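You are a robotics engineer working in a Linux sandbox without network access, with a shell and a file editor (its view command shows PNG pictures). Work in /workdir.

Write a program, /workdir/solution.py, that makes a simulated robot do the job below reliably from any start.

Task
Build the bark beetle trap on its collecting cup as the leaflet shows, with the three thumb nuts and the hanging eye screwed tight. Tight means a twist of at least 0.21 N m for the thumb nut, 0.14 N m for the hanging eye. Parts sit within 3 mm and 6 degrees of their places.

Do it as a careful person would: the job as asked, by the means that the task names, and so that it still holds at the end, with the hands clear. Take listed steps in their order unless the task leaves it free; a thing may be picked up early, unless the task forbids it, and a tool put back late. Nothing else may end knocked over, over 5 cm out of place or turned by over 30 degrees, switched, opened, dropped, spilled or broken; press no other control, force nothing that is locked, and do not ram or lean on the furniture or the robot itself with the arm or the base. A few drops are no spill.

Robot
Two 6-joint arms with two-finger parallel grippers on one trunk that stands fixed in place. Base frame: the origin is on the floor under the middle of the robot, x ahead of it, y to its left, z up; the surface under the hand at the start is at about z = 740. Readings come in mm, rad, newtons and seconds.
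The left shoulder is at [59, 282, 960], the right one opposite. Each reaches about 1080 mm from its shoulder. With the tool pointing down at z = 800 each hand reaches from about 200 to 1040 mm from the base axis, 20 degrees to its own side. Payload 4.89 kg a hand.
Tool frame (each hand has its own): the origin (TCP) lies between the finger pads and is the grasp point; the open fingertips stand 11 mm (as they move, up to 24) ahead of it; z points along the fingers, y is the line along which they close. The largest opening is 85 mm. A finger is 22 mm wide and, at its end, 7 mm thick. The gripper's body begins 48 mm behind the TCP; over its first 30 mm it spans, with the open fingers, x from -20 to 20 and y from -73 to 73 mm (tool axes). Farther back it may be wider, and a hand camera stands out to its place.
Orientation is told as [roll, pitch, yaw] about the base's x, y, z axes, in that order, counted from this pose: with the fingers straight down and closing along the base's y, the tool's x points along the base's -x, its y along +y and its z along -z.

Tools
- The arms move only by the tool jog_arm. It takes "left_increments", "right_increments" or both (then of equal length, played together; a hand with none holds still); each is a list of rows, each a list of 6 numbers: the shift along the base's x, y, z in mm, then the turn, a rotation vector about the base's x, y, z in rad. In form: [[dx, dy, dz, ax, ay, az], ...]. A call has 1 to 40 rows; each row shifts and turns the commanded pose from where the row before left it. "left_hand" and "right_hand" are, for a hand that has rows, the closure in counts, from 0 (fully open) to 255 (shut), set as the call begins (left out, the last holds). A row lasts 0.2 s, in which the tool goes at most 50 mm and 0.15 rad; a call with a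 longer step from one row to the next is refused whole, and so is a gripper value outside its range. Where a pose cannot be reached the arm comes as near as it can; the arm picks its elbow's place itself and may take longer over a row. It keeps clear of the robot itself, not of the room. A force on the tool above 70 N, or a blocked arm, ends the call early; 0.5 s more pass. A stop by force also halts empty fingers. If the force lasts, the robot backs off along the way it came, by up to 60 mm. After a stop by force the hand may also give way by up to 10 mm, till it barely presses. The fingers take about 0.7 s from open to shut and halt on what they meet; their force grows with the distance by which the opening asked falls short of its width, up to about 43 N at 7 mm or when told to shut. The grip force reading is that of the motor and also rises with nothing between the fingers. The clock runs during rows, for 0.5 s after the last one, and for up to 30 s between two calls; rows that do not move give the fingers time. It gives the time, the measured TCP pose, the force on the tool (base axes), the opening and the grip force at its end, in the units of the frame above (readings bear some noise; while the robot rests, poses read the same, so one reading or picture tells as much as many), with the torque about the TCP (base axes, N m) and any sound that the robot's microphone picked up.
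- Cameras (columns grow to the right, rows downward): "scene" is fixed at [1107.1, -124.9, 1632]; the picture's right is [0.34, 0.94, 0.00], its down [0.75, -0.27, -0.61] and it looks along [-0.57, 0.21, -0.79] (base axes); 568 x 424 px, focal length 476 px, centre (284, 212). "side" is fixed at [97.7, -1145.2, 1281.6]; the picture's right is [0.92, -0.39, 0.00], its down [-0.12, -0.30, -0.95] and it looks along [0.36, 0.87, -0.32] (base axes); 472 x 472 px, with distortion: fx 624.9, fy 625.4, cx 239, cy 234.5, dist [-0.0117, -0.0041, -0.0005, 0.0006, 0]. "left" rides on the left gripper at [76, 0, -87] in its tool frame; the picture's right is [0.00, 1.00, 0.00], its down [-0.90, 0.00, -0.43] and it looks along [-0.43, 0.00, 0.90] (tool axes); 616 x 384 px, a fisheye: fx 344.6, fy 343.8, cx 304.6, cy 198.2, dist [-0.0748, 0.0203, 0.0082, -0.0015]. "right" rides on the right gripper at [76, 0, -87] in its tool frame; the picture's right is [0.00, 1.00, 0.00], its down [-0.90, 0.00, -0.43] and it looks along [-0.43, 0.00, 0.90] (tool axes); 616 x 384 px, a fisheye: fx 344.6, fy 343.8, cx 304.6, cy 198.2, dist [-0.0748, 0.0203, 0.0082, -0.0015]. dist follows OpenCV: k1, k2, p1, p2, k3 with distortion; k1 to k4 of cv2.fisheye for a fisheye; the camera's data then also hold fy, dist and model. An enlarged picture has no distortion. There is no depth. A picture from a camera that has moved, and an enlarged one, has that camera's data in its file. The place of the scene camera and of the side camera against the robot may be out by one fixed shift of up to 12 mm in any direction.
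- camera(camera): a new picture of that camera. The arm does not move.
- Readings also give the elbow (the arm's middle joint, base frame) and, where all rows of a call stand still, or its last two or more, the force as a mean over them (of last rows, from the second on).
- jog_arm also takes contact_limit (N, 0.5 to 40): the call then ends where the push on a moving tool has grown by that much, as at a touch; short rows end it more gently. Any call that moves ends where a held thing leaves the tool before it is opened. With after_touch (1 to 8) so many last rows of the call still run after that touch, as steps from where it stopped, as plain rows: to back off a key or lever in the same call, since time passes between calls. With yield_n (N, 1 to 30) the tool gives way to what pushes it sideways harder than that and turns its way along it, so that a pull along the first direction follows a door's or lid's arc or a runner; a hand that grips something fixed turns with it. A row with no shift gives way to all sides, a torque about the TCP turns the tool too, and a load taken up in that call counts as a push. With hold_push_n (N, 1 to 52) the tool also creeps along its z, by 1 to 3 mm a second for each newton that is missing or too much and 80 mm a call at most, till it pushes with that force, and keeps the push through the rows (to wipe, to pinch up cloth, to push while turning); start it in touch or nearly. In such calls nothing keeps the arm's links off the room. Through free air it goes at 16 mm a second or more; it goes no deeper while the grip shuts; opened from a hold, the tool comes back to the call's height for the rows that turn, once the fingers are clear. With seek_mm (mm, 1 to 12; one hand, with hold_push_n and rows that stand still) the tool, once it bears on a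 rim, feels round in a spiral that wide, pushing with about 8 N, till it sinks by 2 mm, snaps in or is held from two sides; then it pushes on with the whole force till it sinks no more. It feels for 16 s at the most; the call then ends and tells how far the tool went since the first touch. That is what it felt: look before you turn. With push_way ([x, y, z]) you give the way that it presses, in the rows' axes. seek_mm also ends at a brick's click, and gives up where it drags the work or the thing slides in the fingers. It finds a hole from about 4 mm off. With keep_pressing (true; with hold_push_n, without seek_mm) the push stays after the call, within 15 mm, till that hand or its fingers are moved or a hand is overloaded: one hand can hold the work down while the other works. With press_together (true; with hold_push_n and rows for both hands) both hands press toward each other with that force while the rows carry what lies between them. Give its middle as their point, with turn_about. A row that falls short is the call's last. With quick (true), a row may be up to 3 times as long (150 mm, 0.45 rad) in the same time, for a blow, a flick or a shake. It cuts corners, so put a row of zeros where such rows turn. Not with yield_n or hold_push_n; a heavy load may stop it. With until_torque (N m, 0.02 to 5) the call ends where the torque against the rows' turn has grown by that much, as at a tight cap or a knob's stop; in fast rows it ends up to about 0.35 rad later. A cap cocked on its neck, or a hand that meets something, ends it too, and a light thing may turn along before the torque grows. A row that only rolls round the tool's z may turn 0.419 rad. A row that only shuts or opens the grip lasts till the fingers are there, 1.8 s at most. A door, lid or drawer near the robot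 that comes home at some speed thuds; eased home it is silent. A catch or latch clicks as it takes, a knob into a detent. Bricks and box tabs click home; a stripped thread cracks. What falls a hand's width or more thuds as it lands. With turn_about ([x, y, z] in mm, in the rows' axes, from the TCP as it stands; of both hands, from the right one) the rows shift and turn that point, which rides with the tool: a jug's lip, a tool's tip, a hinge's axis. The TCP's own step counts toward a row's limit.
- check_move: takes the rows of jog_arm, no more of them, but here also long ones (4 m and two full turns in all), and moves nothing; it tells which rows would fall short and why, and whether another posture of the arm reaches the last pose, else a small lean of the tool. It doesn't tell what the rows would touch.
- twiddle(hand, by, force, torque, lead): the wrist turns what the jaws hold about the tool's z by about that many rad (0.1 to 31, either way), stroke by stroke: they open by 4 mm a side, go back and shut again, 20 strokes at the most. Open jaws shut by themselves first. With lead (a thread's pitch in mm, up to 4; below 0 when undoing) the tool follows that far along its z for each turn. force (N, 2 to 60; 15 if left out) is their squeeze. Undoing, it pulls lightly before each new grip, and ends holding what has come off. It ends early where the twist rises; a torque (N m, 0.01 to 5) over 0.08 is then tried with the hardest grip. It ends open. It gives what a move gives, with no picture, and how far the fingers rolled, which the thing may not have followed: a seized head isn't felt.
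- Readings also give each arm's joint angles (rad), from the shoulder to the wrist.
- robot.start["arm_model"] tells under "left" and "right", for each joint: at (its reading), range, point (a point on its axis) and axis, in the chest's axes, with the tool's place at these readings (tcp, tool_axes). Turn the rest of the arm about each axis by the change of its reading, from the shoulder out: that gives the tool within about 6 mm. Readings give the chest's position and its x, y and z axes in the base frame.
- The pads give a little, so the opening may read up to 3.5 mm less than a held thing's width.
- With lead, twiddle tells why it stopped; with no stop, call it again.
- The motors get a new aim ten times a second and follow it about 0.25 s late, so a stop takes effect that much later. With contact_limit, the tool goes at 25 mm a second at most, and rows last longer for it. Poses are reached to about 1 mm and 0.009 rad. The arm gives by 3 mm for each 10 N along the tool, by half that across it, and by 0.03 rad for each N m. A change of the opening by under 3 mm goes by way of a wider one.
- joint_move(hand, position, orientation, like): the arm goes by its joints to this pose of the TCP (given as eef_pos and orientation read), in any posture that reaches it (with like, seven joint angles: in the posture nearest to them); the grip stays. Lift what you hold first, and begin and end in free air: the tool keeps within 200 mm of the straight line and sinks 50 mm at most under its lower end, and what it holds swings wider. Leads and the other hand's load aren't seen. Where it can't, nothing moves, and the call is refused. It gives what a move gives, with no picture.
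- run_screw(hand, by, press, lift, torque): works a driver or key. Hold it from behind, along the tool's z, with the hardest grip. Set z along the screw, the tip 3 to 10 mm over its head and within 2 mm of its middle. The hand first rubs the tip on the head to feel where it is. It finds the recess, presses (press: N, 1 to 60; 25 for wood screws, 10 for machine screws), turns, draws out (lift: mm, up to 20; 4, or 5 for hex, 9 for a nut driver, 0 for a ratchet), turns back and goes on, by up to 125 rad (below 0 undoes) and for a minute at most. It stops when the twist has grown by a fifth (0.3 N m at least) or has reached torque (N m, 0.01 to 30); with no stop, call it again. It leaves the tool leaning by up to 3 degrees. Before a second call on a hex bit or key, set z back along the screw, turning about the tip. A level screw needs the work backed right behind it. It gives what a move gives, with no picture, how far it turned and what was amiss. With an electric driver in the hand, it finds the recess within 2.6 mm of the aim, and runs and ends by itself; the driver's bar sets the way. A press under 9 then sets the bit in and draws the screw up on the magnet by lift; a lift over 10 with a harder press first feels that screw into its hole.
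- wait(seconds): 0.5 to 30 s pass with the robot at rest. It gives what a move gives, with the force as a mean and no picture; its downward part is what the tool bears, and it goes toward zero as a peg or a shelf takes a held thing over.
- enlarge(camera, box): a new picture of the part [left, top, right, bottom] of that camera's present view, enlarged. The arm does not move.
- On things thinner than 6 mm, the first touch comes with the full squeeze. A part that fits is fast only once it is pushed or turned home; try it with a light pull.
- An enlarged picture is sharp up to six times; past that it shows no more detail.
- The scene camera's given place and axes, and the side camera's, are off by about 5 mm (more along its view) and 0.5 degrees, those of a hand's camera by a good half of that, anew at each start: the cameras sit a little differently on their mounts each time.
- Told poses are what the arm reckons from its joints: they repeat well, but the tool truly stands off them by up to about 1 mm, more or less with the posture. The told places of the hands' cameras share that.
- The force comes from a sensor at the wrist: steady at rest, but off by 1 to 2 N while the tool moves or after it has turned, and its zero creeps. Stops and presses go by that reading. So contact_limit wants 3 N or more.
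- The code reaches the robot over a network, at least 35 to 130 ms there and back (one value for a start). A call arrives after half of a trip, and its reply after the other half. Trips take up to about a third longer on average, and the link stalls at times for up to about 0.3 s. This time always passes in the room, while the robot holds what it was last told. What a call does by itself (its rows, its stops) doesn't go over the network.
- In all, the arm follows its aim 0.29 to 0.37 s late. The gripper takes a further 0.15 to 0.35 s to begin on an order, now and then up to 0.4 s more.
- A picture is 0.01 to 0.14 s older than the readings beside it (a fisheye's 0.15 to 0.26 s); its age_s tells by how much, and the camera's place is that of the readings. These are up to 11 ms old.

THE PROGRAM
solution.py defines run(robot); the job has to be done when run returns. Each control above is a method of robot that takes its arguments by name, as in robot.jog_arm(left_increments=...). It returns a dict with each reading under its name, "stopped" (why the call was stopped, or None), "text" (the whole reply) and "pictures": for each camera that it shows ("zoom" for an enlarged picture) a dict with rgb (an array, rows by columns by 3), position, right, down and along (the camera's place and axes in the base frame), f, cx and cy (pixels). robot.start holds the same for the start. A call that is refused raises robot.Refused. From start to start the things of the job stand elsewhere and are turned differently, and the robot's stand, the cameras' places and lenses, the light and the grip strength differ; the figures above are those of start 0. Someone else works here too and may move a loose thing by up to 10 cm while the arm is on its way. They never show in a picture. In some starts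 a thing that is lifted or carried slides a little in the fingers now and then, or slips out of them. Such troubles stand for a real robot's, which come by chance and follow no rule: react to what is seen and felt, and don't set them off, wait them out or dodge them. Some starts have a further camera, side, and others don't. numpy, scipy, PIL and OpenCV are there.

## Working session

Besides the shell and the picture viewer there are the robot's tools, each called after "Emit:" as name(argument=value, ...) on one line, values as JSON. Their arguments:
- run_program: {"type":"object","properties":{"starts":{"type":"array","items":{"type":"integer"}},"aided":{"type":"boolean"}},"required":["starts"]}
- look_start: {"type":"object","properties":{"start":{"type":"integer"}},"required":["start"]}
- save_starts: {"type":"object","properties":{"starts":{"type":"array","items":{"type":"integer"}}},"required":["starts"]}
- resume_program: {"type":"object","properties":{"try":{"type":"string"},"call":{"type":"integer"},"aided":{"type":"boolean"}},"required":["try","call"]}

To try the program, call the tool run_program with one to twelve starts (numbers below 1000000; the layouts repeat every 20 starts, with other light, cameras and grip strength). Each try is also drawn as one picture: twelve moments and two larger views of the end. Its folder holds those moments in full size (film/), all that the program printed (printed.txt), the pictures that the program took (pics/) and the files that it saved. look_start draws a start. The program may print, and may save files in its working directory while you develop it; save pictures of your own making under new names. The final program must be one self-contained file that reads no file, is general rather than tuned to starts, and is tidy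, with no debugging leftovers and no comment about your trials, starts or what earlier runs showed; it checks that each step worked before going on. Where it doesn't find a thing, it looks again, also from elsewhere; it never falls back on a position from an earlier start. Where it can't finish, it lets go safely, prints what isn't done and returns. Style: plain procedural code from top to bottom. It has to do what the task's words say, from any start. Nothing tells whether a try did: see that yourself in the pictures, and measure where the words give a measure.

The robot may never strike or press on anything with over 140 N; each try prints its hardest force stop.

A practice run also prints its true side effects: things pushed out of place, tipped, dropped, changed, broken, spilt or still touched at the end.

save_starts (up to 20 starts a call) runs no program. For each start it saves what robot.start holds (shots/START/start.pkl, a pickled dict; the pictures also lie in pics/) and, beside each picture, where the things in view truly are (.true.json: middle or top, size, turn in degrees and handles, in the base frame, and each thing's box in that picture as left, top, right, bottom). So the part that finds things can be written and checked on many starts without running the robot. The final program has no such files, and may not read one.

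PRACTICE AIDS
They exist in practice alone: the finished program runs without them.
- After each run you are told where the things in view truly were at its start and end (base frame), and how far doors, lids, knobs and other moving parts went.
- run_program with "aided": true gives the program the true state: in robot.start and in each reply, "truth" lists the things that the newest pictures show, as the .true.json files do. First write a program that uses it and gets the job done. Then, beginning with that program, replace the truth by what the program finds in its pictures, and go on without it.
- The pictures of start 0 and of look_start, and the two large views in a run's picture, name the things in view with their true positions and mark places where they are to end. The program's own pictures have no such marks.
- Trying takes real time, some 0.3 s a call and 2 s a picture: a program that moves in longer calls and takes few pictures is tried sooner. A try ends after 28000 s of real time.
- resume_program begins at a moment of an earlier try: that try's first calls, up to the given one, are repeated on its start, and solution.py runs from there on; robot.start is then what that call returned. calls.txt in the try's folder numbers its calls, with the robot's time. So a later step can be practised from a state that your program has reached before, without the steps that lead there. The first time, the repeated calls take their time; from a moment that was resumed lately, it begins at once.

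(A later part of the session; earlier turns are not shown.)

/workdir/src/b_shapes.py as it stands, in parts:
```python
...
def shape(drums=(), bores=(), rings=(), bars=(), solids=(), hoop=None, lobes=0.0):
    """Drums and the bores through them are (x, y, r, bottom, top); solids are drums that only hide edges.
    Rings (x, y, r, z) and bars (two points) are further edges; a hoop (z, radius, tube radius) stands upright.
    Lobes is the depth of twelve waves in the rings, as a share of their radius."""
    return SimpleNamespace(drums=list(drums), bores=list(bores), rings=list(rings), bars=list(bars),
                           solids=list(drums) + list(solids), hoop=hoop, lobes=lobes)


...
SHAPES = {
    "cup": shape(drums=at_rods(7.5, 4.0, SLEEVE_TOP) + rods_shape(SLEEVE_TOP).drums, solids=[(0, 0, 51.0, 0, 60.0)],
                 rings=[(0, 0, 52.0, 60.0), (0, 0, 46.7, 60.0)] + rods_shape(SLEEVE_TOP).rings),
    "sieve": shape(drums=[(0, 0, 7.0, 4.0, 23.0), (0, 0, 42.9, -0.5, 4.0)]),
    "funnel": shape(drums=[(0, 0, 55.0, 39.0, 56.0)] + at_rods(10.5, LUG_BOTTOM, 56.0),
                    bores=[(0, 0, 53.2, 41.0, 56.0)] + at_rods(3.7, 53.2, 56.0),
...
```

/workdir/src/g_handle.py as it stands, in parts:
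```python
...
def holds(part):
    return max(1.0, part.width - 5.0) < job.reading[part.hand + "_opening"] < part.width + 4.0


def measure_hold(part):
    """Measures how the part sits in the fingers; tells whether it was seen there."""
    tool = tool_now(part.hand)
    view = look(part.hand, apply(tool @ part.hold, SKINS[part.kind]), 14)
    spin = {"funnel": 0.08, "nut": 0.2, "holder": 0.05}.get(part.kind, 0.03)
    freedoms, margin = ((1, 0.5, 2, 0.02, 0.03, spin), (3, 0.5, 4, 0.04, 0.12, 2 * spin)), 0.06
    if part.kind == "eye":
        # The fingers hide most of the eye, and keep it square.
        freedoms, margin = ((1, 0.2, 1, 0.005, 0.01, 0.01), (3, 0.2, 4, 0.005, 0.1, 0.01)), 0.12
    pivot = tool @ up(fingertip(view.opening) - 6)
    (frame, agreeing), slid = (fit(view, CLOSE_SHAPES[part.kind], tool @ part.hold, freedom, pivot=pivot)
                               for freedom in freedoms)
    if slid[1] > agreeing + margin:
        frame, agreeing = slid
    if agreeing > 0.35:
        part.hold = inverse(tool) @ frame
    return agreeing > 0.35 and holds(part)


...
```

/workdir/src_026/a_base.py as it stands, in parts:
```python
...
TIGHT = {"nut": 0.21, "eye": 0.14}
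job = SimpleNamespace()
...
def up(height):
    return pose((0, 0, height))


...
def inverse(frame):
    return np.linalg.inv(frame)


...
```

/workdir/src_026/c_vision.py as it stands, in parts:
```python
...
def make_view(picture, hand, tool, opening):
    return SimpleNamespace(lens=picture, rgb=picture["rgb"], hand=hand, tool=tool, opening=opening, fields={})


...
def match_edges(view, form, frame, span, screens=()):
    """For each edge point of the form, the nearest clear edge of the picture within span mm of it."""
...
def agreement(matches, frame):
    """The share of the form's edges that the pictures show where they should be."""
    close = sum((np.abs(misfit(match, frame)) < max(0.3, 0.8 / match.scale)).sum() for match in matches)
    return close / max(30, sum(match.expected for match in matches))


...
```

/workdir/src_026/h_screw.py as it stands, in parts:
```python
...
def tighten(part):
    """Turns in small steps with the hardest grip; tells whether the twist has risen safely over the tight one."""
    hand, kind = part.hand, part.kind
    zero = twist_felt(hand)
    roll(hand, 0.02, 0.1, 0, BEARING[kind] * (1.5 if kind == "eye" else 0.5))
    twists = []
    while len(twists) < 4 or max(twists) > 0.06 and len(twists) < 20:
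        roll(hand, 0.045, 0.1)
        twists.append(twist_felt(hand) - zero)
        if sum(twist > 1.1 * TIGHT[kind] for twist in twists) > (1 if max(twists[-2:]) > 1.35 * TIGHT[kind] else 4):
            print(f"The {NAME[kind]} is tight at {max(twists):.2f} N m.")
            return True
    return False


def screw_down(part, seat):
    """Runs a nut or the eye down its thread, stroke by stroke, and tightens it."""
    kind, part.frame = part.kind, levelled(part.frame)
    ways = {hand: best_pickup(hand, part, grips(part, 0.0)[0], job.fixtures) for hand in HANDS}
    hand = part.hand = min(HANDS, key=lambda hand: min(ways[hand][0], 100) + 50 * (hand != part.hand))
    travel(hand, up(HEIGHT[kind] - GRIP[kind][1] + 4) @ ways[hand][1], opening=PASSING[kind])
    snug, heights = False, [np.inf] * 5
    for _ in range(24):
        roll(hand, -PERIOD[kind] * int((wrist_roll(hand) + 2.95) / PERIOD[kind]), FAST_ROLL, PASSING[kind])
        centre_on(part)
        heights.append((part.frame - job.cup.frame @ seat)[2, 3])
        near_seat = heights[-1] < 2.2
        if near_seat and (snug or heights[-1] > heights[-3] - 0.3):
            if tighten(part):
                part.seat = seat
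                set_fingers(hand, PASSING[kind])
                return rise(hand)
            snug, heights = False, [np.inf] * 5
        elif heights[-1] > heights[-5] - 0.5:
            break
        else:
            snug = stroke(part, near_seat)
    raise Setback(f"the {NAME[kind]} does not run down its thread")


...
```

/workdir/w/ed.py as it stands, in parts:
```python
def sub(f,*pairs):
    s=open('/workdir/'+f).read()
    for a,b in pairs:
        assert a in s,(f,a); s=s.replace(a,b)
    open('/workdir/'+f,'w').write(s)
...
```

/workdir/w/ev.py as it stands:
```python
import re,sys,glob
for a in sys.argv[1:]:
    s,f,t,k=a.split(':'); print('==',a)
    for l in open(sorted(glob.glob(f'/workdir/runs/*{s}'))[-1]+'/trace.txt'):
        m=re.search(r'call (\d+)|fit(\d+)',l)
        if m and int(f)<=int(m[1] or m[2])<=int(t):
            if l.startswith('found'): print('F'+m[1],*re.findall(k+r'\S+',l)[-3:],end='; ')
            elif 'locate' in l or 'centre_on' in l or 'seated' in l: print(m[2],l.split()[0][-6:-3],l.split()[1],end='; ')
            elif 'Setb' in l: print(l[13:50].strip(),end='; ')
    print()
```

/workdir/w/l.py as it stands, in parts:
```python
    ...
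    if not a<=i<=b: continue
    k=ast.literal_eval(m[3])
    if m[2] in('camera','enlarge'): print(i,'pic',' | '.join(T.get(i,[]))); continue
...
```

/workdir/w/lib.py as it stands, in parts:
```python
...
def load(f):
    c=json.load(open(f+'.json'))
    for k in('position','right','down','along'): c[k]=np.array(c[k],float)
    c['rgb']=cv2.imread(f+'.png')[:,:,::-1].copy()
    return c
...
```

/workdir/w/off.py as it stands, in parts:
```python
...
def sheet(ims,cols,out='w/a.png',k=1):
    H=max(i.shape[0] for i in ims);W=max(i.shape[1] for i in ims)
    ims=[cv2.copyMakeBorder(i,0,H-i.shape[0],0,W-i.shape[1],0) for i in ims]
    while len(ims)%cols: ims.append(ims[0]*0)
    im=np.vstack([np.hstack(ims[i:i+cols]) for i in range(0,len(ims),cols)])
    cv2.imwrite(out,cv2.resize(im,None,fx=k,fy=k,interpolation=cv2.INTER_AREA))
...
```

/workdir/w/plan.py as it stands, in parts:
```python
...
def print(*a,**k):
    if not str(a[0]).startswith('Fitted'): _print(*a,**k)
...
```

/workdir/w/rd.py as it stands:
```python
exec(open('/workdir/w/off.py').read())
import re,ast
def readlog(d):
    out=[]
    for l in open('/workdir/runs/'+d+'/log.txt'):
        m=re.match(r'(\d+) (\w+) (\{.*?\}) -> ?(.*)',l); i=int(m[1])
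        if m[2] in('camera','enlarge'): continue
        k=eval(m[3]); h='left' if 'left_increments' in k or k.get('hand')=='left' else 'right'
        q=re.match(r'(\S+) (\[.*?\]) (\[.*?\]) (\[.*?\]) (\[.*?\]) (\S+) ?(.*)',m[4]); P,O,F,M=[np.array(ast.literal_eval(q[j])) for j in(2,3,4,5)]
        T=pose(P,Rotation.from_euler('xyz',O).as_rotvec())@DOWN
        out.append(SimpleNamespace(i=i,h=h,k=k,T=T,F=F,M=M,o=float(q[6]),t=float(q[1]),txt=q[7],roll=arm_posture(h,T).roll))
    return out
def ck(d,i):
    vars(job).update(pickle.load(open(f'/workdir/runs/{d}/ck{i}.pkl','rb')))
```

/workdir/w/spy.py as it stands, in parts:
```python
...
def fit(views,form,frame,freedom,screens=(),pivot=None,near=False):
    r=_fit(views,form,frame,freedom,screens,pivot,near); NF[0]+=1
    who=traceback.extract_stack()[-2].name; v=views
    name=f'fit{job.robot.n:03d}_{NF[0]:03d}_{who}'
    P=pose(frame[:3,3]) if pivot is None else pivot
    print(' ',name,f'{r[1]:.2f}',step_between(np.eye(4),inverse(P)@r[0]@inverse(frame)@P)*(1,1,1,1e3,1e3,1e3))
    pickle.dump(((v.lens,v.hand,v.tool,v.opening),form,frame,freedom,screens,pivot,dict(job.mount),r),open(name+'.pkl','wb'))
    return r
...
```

View /workdir/w/a.png

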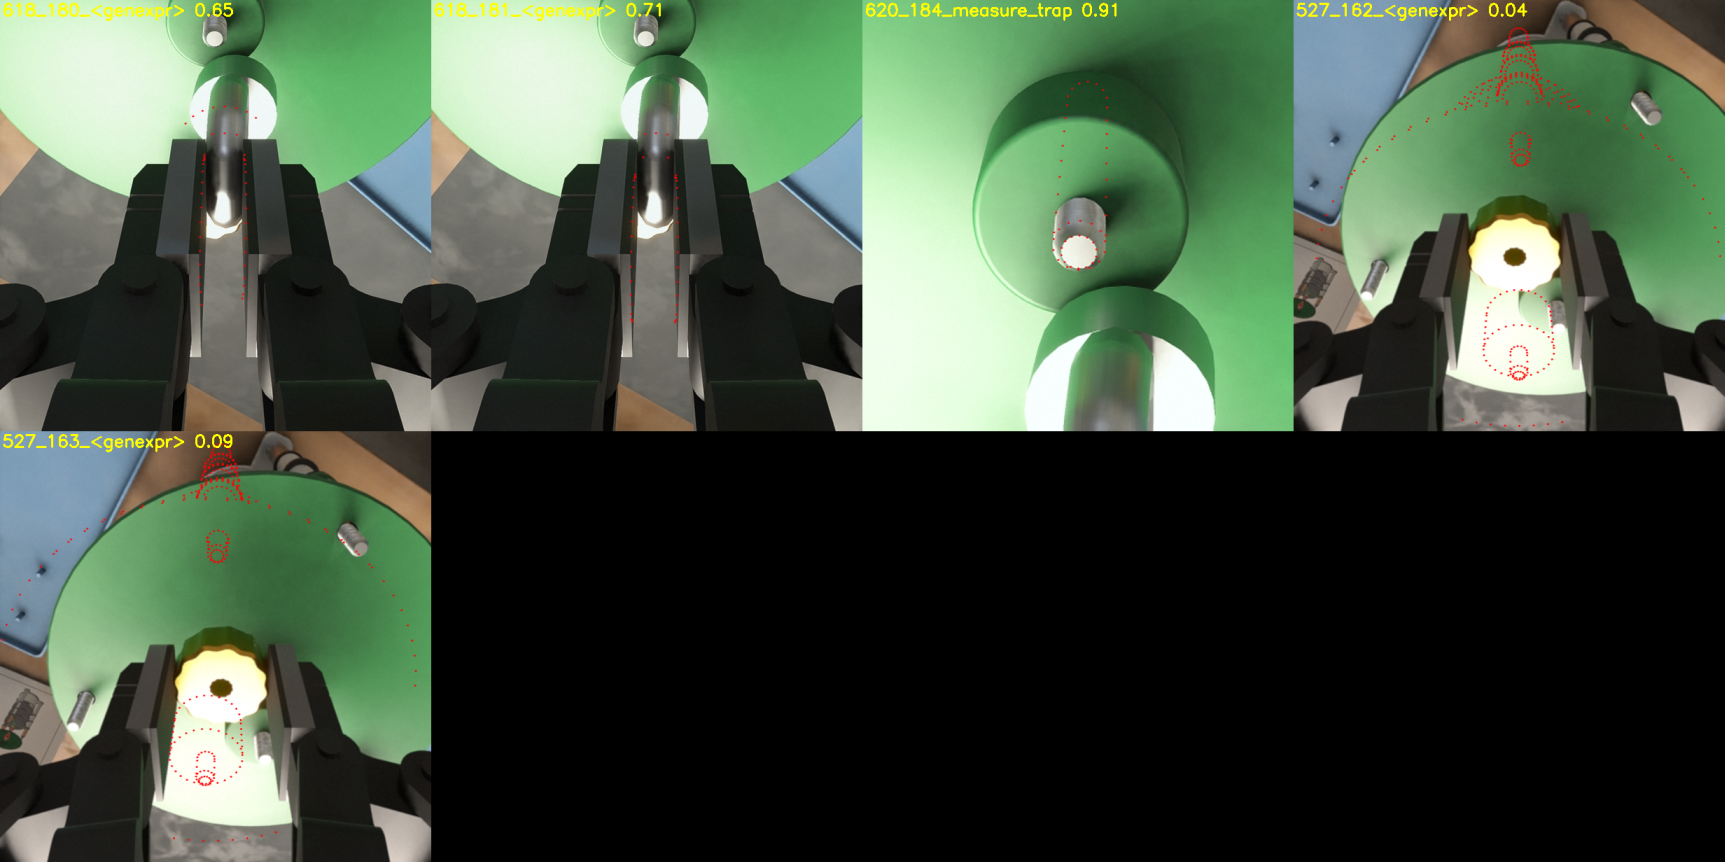

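```bash
cd /workdir && sed -i "s/k=ast.literal_eval(m\[3\])/k=eval(m[3])/" w/l.py; python3 w/l.py 030_start157 486 506 | cut -c1-150; cat > w/t.py <<'E'
exec(open('/workdir/w/rd.py').read())
for d in sorted(glob.glob('runs/030*')+glob.glob('runs/026*')):
    last=None
    for f in sorted(glob.glob(d+'/fit[5-9]??_*genexpr*')):
        if f.split('fit')[1][:3]==last: continue
        last=f.split('fit')[1][:3]
        A,form,frame,freedom,screens,pivot,job.mount,r=pickle.load(open(f,'rb'))
        if not form.hoop: continue
        v=make_view(*A); o=[]
        for dz,fr in ((0,freedom),(0,(3,.2,4,.005,.1,.01)),(12,(3,.2,4,.005,.1,.01))):
            g,a=fit(v,form,up(-dz)@frame,fr,pivot=pivot); s=(inverse(v.tool)@g-inverse(v.tool)@frame)[:3,3]
            base=agreement([match_edges(v,shape(drums=form.drums),g,.35,[(form,g)])],g)
            o.append(f'{a:.2f} b{base:.2f} ({s[0]:.0f},{s[2]:.0f})')
        print(d[-3:],last,' | '.join(o))
E
python3 w/t.py
```

```text
486 R 1x[0 0 0|-0.04]  > 531.5 113.1 1010.6 | .01 .01 2.86 F 0 -0 -0 M .07 .08 .10 o 25.9  
487 R 1x[0 0 0|-0.04]  > 531.4 113.1 1010.6 | .01 .01 2.82 F 0 -0 0 M .08 .09 .19 o 25.9  
488 R 1x[0 0 0|-0.04]  > 532.4 113.0 1010.7 | .01 .00 2.77 F -0 1 0 M .00 .04 .19 o 25.9  
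489 R 1x[0 0 0|-0.04]  > 532.4 113.0 1010.7 | .01 .00 2.73 F -0 0 0 M .04 -.03 .20 o 25.9  
490 R 1x[0 0 0|-0.04]  > 532.9 112.7 1010.7 | .01 .01 2.68 F 2 -1 0 M .04 -.01 .21 o 25.9  
491 R 1x[0 0 0|-0.04]  > 532.4 112.7 1010.8 | .00 .01 2.64 F 3 1 -0 M .07 -.07 .22 o 25.9  
492 R 1x[0 0 0|-0.04]  > 532.1 112.7 1010.8 | .00 .01 2.59 F 2 -1 0 M .00 -.04 .17 o 25.9  
493 R 1x[0 0 0|-0.04]  > 532.0 112.5 1010.9 | .00 .01 2.55 F 2 -2 0 M .09 -.08 .17 o 25.9  
494 R 1x[0 0 0|-0.04]  > 532.1 112.3 1011.1 | .00 .01 2.50 F 1 -2 0 M .01 -.03 .20 o 25.9  
495 R 1x[0 0 0|-0.04]  > 531.8 112.2 1011.1 | .00 .01 2.46 F 1 -2 0 M .02 -.01 .18 o 25.9  
496 R 1x[0 0 0|-0.04]  > 532.0 111.8 1011.1 | .00 .01 2.41 F 0 -2 0 M .05 .05 .05 o 25.9  
497 R 1x[0 0 0|-0.04]  > 531.9 112.2 1011.1 | .01 .01 2.37 F -0 -3 0 M .03 .06 .04 o 25.9  
498 R 1x[0 0 0|-0.04]  > 531.9 111.8 1011.1 | .01 .01 2.32 F -1 -3 1 M .09 .05 .02 o 25.9  
499 R 1x[0 0 0|-0.04]  > 532.2 112.1 1011.1 | .01 .01 2.27 F -0 -4 0 M .08 .10 .03 o 25.9  
500 R 1x[0 0 0|-0.04]  > 531.6 111.9 1011.1 | .01 .01 2.23 F -1 -4 1 M -.08 .08 .04 o 25.9  
501 R 1x[0 0 0|-0.04]  > 531.9 112.2 1011.1 | .01 .01 2.18 F -1 -3 1 M .01 .09 .04 o 25.9  
502 R 4x[0 0 0|1.05] o42 > 532.3 112.7 1011.1 | .01 .00 -3.05 F 0 -0 0 M .07 .06 .01 o 42.4  
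503 pic centre_on .93 [ 2.07 -6.19 .08 2.34 .79 15.18]
504 R 3x[2 -6 -0|-0.00]  co6.0 > 533.7 107.0 1009.8 | .01 .00 -3.05 F -0 0 0 M -.02 -.04 .01 o 42.4  
505 R 9x[0 0 -1|-1.37] o24 un0.11966571918010514 > 534.0 106.9 1009.9 | .00 .00 1.95 F 0 0 0 M .02 .01 -.02 o 27.5 row 9 : the torque grew by the amou
506 R 5x[0 0 0|1.57] o42 > 534.0 106.8 1009.8 | .01 .00 -2.76 F -0 0 0 M -.01 -.01 -.01 o 42.4  
120 615 0.84 b1.00 (-0,0) | 0.83 b1.00 (-1,3) | 0.81 b1.00 (-2,3)
123 655 0.85 b1.00 (-0,1) | 0.83 b1.00 (-1,1) | 0.84 b0.98 (-2,3)
124 694 0.90 b1.00 (-0,1) | 0.85 b1.00 (-1,3) | 0.85 b1.00 (-1,3)
125 652 0.93 b1.00 (1,-1) | 0.83 b1.00 (-1,2) | 0.86 b1.00 (-1,3)
128 675 0.96 b0.98 (-0,1) | 0.93 b0.98 (-1,2) | 0.92 b0.98 (-1,2)
130 727 0.80 b0.96 (0,-1) | 0.80 b0.96 (0,-1) | 0.80 b0.96 (0,-1)
130 811 0.81 b0.82 (0,0) | 0.79 b0.79 (1,0) | 0.79 b0.79 (1,0)
130 826 0.93 b0.98 (-0,0) | 0.91 b0.98 (-0,0) | 0.90 b0.98 (-1,1)
131 601 0.94 b0.99 (2,2) | 0.97 b1.00 (0,5) | 0.58 b0.59 (-0,14)
135 748 0.92 b1.00 (0,-0) | 0.93 b1.00 (0,-1) | 0.82 b1.00 (-2,4)
139 622 0.91 b1.00 (0,0) | 0.86 b1.00 (-1,2) | 0.85 b1.00 (-1,3)
141 618 0.92 b0.99 (1,1) | 0.80 b0.97 (-1,5) | 0.60 b0.52 (0,9)
141 625 0.91 b0.99 (0,-0) | 0.89 b0.99 (-0,0) | 0.55 b0.50 (-1,9)
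141 632 0.90 b0.99 (0,-0) | 0.78 b0.97 (-0,1) | 0.60 b0.58 (-1,11)
142 783 0.91 b1.00 (-0,1) | 0.90 b1.00 (-1,2) | 0.79 b0.98 (-2,3)
145 743 0.90 b1.00 (0,0) | 0.94 b1.00 (-0,1) | 0.61 b0.59 (-2,14)
146 698 0.89 b0.98 (0,1) | 0.81 b1.00 (-1,3) | 0.82 b1.00 (-1,3)
147 712 0.92 b1.00 (-0,1) | 0.89 b1.00 (-1,2) | 0.87 b1.00 (-1,3)
148 632 0.91 b1.00 (-0,1) | 0.88 b1.00 (-1,2) | 0.84 b1.00 (-1,3)
149 751 0.79 b1.00 (-1,-1) | 0.94 b1.00 (0,-4) | 0.76 b0.98 (-1,-0)
151 632 0.92 b1.00 (0,-1) | 0.84 b1.00 (-1,3) | 0.81 b1.00 (-2,3)
153 632 0.79 b1.00 (0,-0) | 0.76 b0.98 (-1,2) | 0.77 b0.98 (-1,3)
154 715 0.91 b0.98 (0,-0) | 0.92 b0.98 (1,-1) | 0.89 b1.00 (-2,4)
156 618 0.65 b0.16 (-3,-1) | 0.71 b0.03 (-8,-6) | 0.66 b0.07 (-14,4)
156 626 0.54 b0.15 (-2,-1) | 0.78 b0.13 (-10,-2) | 0.83 b0.94 (0,25)
156 644 0.86 b1.00 (1,1) | 0.89 b1.00 (-1,4) | 0.82 b1.00 (-1,5)
157 723 0.94 b1.00 (0,-0) | 0.89 b1.00 (0,-0) | 0.51 b0.53 (-2,12)
```

```bash
cd /workdir && cat > w/t.py <<'E'
exec(open('/workdir/w/rd.py').read())
for d in sorted(glob.glob('runs/'+sys.argv[1]+'*')):
    L=readlog(d[5:]); o=''; tw=[]
    for a,b in zip(L,L[1:]):
        if b.T[2,3]<990 or b.i<380: continue
        n,s=b.k.get(b.h+'_increments',(0,[0]*6))
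        if n==1 and abs(s[5]+.045)<.011: tw.append(b.M[2]-z0); continue
        if tw: o+=' T['+' '.join('%d'%round(100*t) for t in tw)+']'+('*' if a.o>20 and a.o<26.6 else ''); tw=[]
        if b.k.get(b.h+'_hand')==255: z0=a.M[2]
        if 'until_torque' in b.k: o+=('s' if b.h+'_hand' in b.k else '')+('!' if 'torque grew' in b.txt else '')
        if b.k.get(b.h+'_hand')==0: o+=' |'
    print(d[-3:],o)
E
cp w/t.py w/tw.py; python3 w/tw.py 030
```

```text
141  | | |sssssss! T[15 16 19 20 21 25 22 17 13 8 3 -6 -3 24 31]* |sssssss! T[9 9 12 12 16 17 20 23 25 26 26 33] |sssssss! T[11 15 16 18 18 22 24 26 30] |sssss! T[14 17 20]
142  | | | |sssss T[1 2 2 2]s T[1 3 3 2]*s T[2 0 -1 -2]*s T[9 7 7 8 9 7 10 12 12 14 14 15 17 18 22 28 17 21 5 2]s! T[34 33] |sssss T[1 5 3 1]s T[4 1 3 1]s T[3 -1 2 2]*s T[5 3 4 5]*s! T[13 13 14 16 19 22 25 32] |ssssss T[-1 2 0 -1]*s T[3 3 1 2]*s T[17 16 16 23 24 28 31] |ss T[3 2 3 2]s T[2 1 0 -1]s T[4 5 2 4 1 3 2 -3 0 -2 0 -3 -3 -5 -4 -4 -6 -4 -5 -5]s T[3 0 3 1]s T[6 4 6 3 6 7 5 4 5 4 4 6 4 7 2 5 4 5 3 3]s! T[21 27]
145  | | |sssss T[0 2 1 0]s T[3 4 2 2]s T[2 2 0 1]s T[4 3 3 3]s T[2 1 1 -1]s T[1 1 0 0]*s T[20 25 22 27 26 31]* |sssssss! T[16 15 13 11 6 2 -6 12 19 20 20 21 26 26 26 31]* | |sssssss! T[-5 -2 16 16 21 20 19 22 24 26 29 31]* |ssssss! T[21 22]
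146  | | | | | | | | | | | | | | | | |sssssss! T[24 24 26 29] |sssssss! T[14 15 12 17 17 17 20 21 27 28 31] |sssssss! T[16 17 23 24 29] |ssssss! T[20 23]
147  | |ssssss T[1 3 3 3]s T[21 20 26 24 27 36]* | | | | | |sssss T[4 7 3 4 4 3 4 3 5 4 5 4 5 6 5 5 5 6 5 0]s T[2 3 0 2]*s! T[17 18 19 22 22 27 29]* |sssss T[6 1 2 4]s T[0 -2 1 -1]s! T[1 -7 1 15 20 25 30]* |ss T[3 5 3 2]s T[4 3 2 5]s T[5 4 1 2]s T[3 7 5 6 6 5 5 5 5 5 2 4 3 1 4 1 3 2 5 4]s! T[16 17 21]
148  | | |sssssss! T[8 11 9 12 14 14 20 21 21 21 27 32]* |sssssss! T[15 13 12 18 18 20 22 26 29]* |sssssss! T[10 6 2 -9 -3 18 18 20 22 31 28]* |sssss! T[18 20]
149  | | |sssssss! T[1 -4 -9 0]*s! T[11 7 4 1 0 -5 1 15 14 18 20 21 26 26 28 30 33]* |ssssssss! T[17 18 23 26 27 28 29 25] |ssssss T[1 1 3 3]sss! T[8 2 0 -3 -8 2 12 13 16 16 20 22 25 27 30]* |sssss! T[24 24]
151  | |sssssss! T[13 14 14 15 21 21 24 26 27 34]* |sssssss! T[9 11 12 14 15 15 18 21 23 24 25 29] | | | | | |sssssss! T[8 11 9 12 13 15 15 19 19 22 24 30] |sssss! T[18 20]
153  |sssssss! T[3 2 -8 8 12 12 15 16 16 17 17 20 21 22 24 28 30]* |sssssss! T[14 12 16 13 17 18 19 21 21 25 27 27 32]* |sssssss! T[10 9 6 0 -4 -10 14 13 14 13 16 19 17 26 27 27 31]* |sssss! T[15 19 20]
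154  | | | |sssss T[2 1 2 2]*s T[2 3 2 2]s T[4 3 5 4]s! T[-9 6 13 17 20 22 24 27 28]* |sssss T[0 1 2 0]s T[4 3 2 4]*s! T[19 20 26 26 26 29] | | |ssssss T[1 1 2 4]s! T[-11 13 15 18 18 21 23 26 26 29]* |sssss T[15 17 19]
156  |sssssss! T[21 26 25 28 30]* |sssssss! T[17 23 22 24 26 29]* |sssssss! T[21 24 22 29] | | |sssss! T[21 24]
157  | | |sssssss! T[7 2 1 -7 9 18 18 19 20 21 16 16 19 17 4 3 1 2 3 3]*s! T[30 29] | | | | | |sssssss! T[0 -6 -3 12 12 14 15 16 17 19 20 29 27]* | |sssssss! T[8 11 9 10 15 15 14 15 19 22 26 27 30]* |sssss! T[19 24]
```

```bash
cd /workdir && grep -l -i crack runs/*/log.txt runs/*/printed.txt 2>/dev/null | head; cat runs/0[23]*/log.txt | grep -o 'heard:.*' | cut -c1-30 | sort | uniq -c; grep -h -o 'eye is tight at [0-9.]*' runs/*/printed.txt | sort | uniq -c | tail -5;  grep -h -o 'nut is tight at [0-9.]*' runs/*/printed.txt | sort | uniq -c | tail -4; python3 w/l.py 030_start142 470 505 | grep -E 'pic|co6' | cut -c1-120
```

```text
    159 heard: thud
      2 heard: thud stopped in row 10 
      1 heard: thud stopped in row 12 
      3 heard: thud stops so far: 1, t
     16 heard: thud, thud
      1 heard: thud, thud stopped in r
      1 heard: thud, thud stops so far
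      3 heard: thud, thud, thud
      2 heard: thud, thud, thud, thud
      5 eye is tight at 0.22
      6 eye is tight at 0.23
      2 eye is tight at 0.24
      2 eye is tight at 0.25
      1 eye is tight at 0.28
      4 nut is tight at 0.33
      6 nut is tight at 0.34
      1 nut is tight at 0.36
      1 nut is tight at 0.40
470 pic centre_on .92 [ -.34 .44 -.02 -1.24 -1.06 149.9 ]
471 R 2x[0 1 0|0.00]  co6.0 > 741.4 44.6 1011.9 | .00 .00 3.04 F 0 -0 0 M .06 .05 .00 o 41.4  
478 pic centre_on .92 [ -.04 -.13 -.16 .77 1.47 138.31]
479 R 2x[0 0 0|0.00]  co6.0 > 741.1 45.0 1011.7 | .00 .00 -2.93 F 0 -0 0 M .02 .00 .00 o 41.4  
487 pic centre_on .91 [ .41 -.09 -.58 -.72 -.35 124.27]
488 R 2x[0 -0 0|0.00]  co6.0 > 741.5 45.0 1011.6 | .00 .00 3.00 F -0 -0 0 M .01 -.01 -.01 o 41.4  
495 pic centre_on .92 [ .24 .38 -.02 -.37 1.2 132.35]
496 R 2x[0 0 1|0.00]  co6.0 > 742.4 44.5 1011.8 | .00 .00 -2.96 F 0 -0 0 M .01 .01 .00 o 42.2  
503 pic centre_on .93 [ .19 -.21 -.08 .33 1.03 11.59]
504 R 2x[-1 0 0|0.00]  co6.0 > 741.8 45.6 1011.4 | -.00 .00 3.05 F 0 0 -0 M -.01 .00 .00 o 42.6  
```

```bash
cd /workdir && python3 w/l.py 030_start142 470 496 | cut -c1-140 | grep -v '1x'; grep -E '^(476|485) ' runs/030_start142/log.txt | cut -c1-600
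```

```text
470 pic centre_on .92 [ -.34 .44 -.02 -1.24 -1.06 149.9 ]
471 R 2x[0 1 0|0.00]  co6.0 > 741.4 44.6 1011.9 | .00 .00 3.04 F 0 -0 0 M .06 .05 .00 o 41.4  
472 R 3x[0 0 -0|-0.02] o0 > 741.5 44.9 1012.1 | .00 .00 3.02 F 0 -0 0 M .07 .05 .02 o 27.7  
477 R 3x[0 0 0|0.52] o42 > 741.0 45.0 1011.9 | .00 .00 -2.93 F 0 -0 0 M .01 .05 -.01 o 41.4  
478 pic centre_on .92 [ -.04 -.13 -.16 .77 1.47 138.31]
479 R 2x[0 0 0|0.00]  co6.0 > 741.1 45.0 1011.7 | .00 .00 -2.93 F 0 -0 0 M .02 .00 .00 o 41.4  
480 R 5x[0 0 -1|-0.58] o24 un0.10808587891251392 > 741.1 44.9 1011.7 | .00 .00 2.77 F 0 -0 0 M .04 .00 .02 o 25.8  
481 R 3x[0 0 0|-0.58]  un0.1 > 741.1 44.9 1011.6 | .00 .00 2.19 F -0 0 1 M -.08 -.05 .01 o 25.8  
482 R 3x[0 0 0|-0.58]  un0.1 > 741.1 45.0 1011.5 | .00 .00 1.61 F -0 -1 1 M .09 -.05 -.04 o 25.8  
483 R 3x[0 0 0|-0.58]  un0.1 > 741.1 45.0 1011.4 | -.00 .00 1.03 F -1 0 1 M -.02 -.09 -.09 o 25.8  
484 R 3x[0 0 0|-0.58]  un0.1 > 741.3 45.0 1011.4 | -.00 .00 .45 F -1 0 1 M -.03 -.13 -.07 o 25.8  
485 R 3x[0 0 0|-0.58]  un0.1 > 741.4 44.9 1011.3 | -.00 .00 -.14 F -1 0 2 M -.02 -.16 -.05 o 25.8  
486 R 9x[0 0 0|3.14] o42 > 741.4 45.0 1011.5 | .00 .00 3.00 F 3 0 -4 M -.01 .35 .16 o 41.4  
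487 pic centre_on .91 [ .41 -.09 -.58 -.72 -.35 124.27]
488 R 2x[0 -0 0|0.00]  co6.0 > 741.5 45.0 1011.6 | .00 .00 3.00 F -0 -0 0 M .01 -.01 -.01 o 41.4  
489 R 3x[0 0 -0|-0.02] o0 > 741.7 45.2 1011.7 | .00 .00 2.99 F -0 -1 2 M .07 .02 .02 o 25.8  
494 R 3x[0 0 0|0.52] o42 > 741.5 45.3 1010.8 | .00 .00 -2.95 F 0 -0 0 M .02 -.01 -.03 o 42.2  
495 pic centre_on .92 [ .24 .38 -.02 -.37 1.2 132.35]
496 R 2x[0 0 1|0.00]  co6.0 > 742.4 44.5 1011.8 | .00 .00 -2.96 F 0 -0 0 M .01 .01 .00 o 42.2  
476 jog_arm {'right_increments': (1, [0.0, 0.0, 0.0, -0.0, 0.0, -0.04])} -> 923.7 [741.5, 44.8, 1012.0] [0.002, 0.002, 2.834] [0.3, -0.1, 0.4] [-0.06, 0.05, 0.02] 27.7 right joints allow a turn about the tool's z of: [5.411, -0.524]
485 jog_arm {'right_increments': (3, [0.0, 0.0, 0.0, -0.0, -0.0, -0.58]), 'until_torque': np.float64(0.1)} -> 934.7 [741.4, 44.9, 1011.3] [-0.002, 0.001, -0.138] [-1.2, 0.0, 1.8] [-0.02, -0.16, -0.05] 25.8 right joints allow a turn about the tool's z of: [2.443, -3.491]
```

```bash
cd /workdir && cat > w/t.py <<'E'
import sys; sys.path.insert(0,'w')
from ed import *
sub('src/h_screw.py',
("if sum(twist > 1.1 * TIGHT[kind] for twist in twists) > (1 if max(twists[-2:]) > 1.35 * TIGHT[kind] else 4):",
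 "if sum(twist > TIGHT[kind] + 0.025 for twist in twists) > (1 if max(twists[-2:]) > TIGHT[kind] + 0.075 else 4):"),
("for _ in range(24):","for _ in range(36):"))
sub('src/g_handle.py',
("""    if agreeing > 0.35:
        part.hold = inverse(tool) @ frame
    return agreeing > 0.35 and holds(part)
""","""    seen = agreeing > 0.35
    if part.kind == "eye":
        # The fingers' edges can pass for its ring, but not for its foot.
        foot = match_edges(view, shape(drums=SHAPES["eye"].drums), frame, 0.35, [(SHAPES["eye"], frame)])
        seen = agreement([foot], frame) > 0.7
    if seen:
        part.hold = inverse(tool) @ frame
    return seen and holds(part)
"""))
E
python3 w/t.py; cat > w/t.py <<'E'
exec(open('/workdir/w/rd.py').read())
ims=[]
for d in sorted(glob.glob('runs/030*')+glob.glob('runs/02[3456]*')):
    for l in open(d+'/trace.txt'):
        w=l.split()
        if w[0].endswith('locate') and .3<float(w[1])<.86 and int(w[0][3:6])>64:
            A,form,frame,freedom,screens,pivot,job.mount,r=pickle.load(open(d+'/'+w[0]+'.pkl','rb'))
            if form.lobes and freedom[0]<2:
                v=make_view(*A); im=cv2.resize(v.rgb[...,::-1],(200,200),interpolation=cv2.INTER_AREA); cv2.putText(im,f'{d[-3:]}:{w[0][3:6]} {w[1]}',(3,14),0,.5,(0,0,255),1); ims.append(im)
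print(len(ims)); sheet(ims,7)
E
python3 w/t.py; python3 w/ev.py 146:440:475:nut 147:475:520:nut 151:533:565:nut
```

```text
22
== 146:440:475:nut
442 loc 0.96; right arm did not get where it was se; 455 d_p 0.16; F462 nut(610,-159)0.85; 465 loc 0.97; 
== 147:475:520:nut
476 loc 0.97; thumb nut is not in the fingers as it; 493 d_p 0.19; F499 nut(588,-276)0.61; 502 loc 0.97; 518 d_p 0.93; 
== 151:533:565:nut
535 loc 0.98; right arm did not get where it was se; 548 d_p 0.14; F554 nut(815,-361)0.65; 557 loc 0.97; 
```

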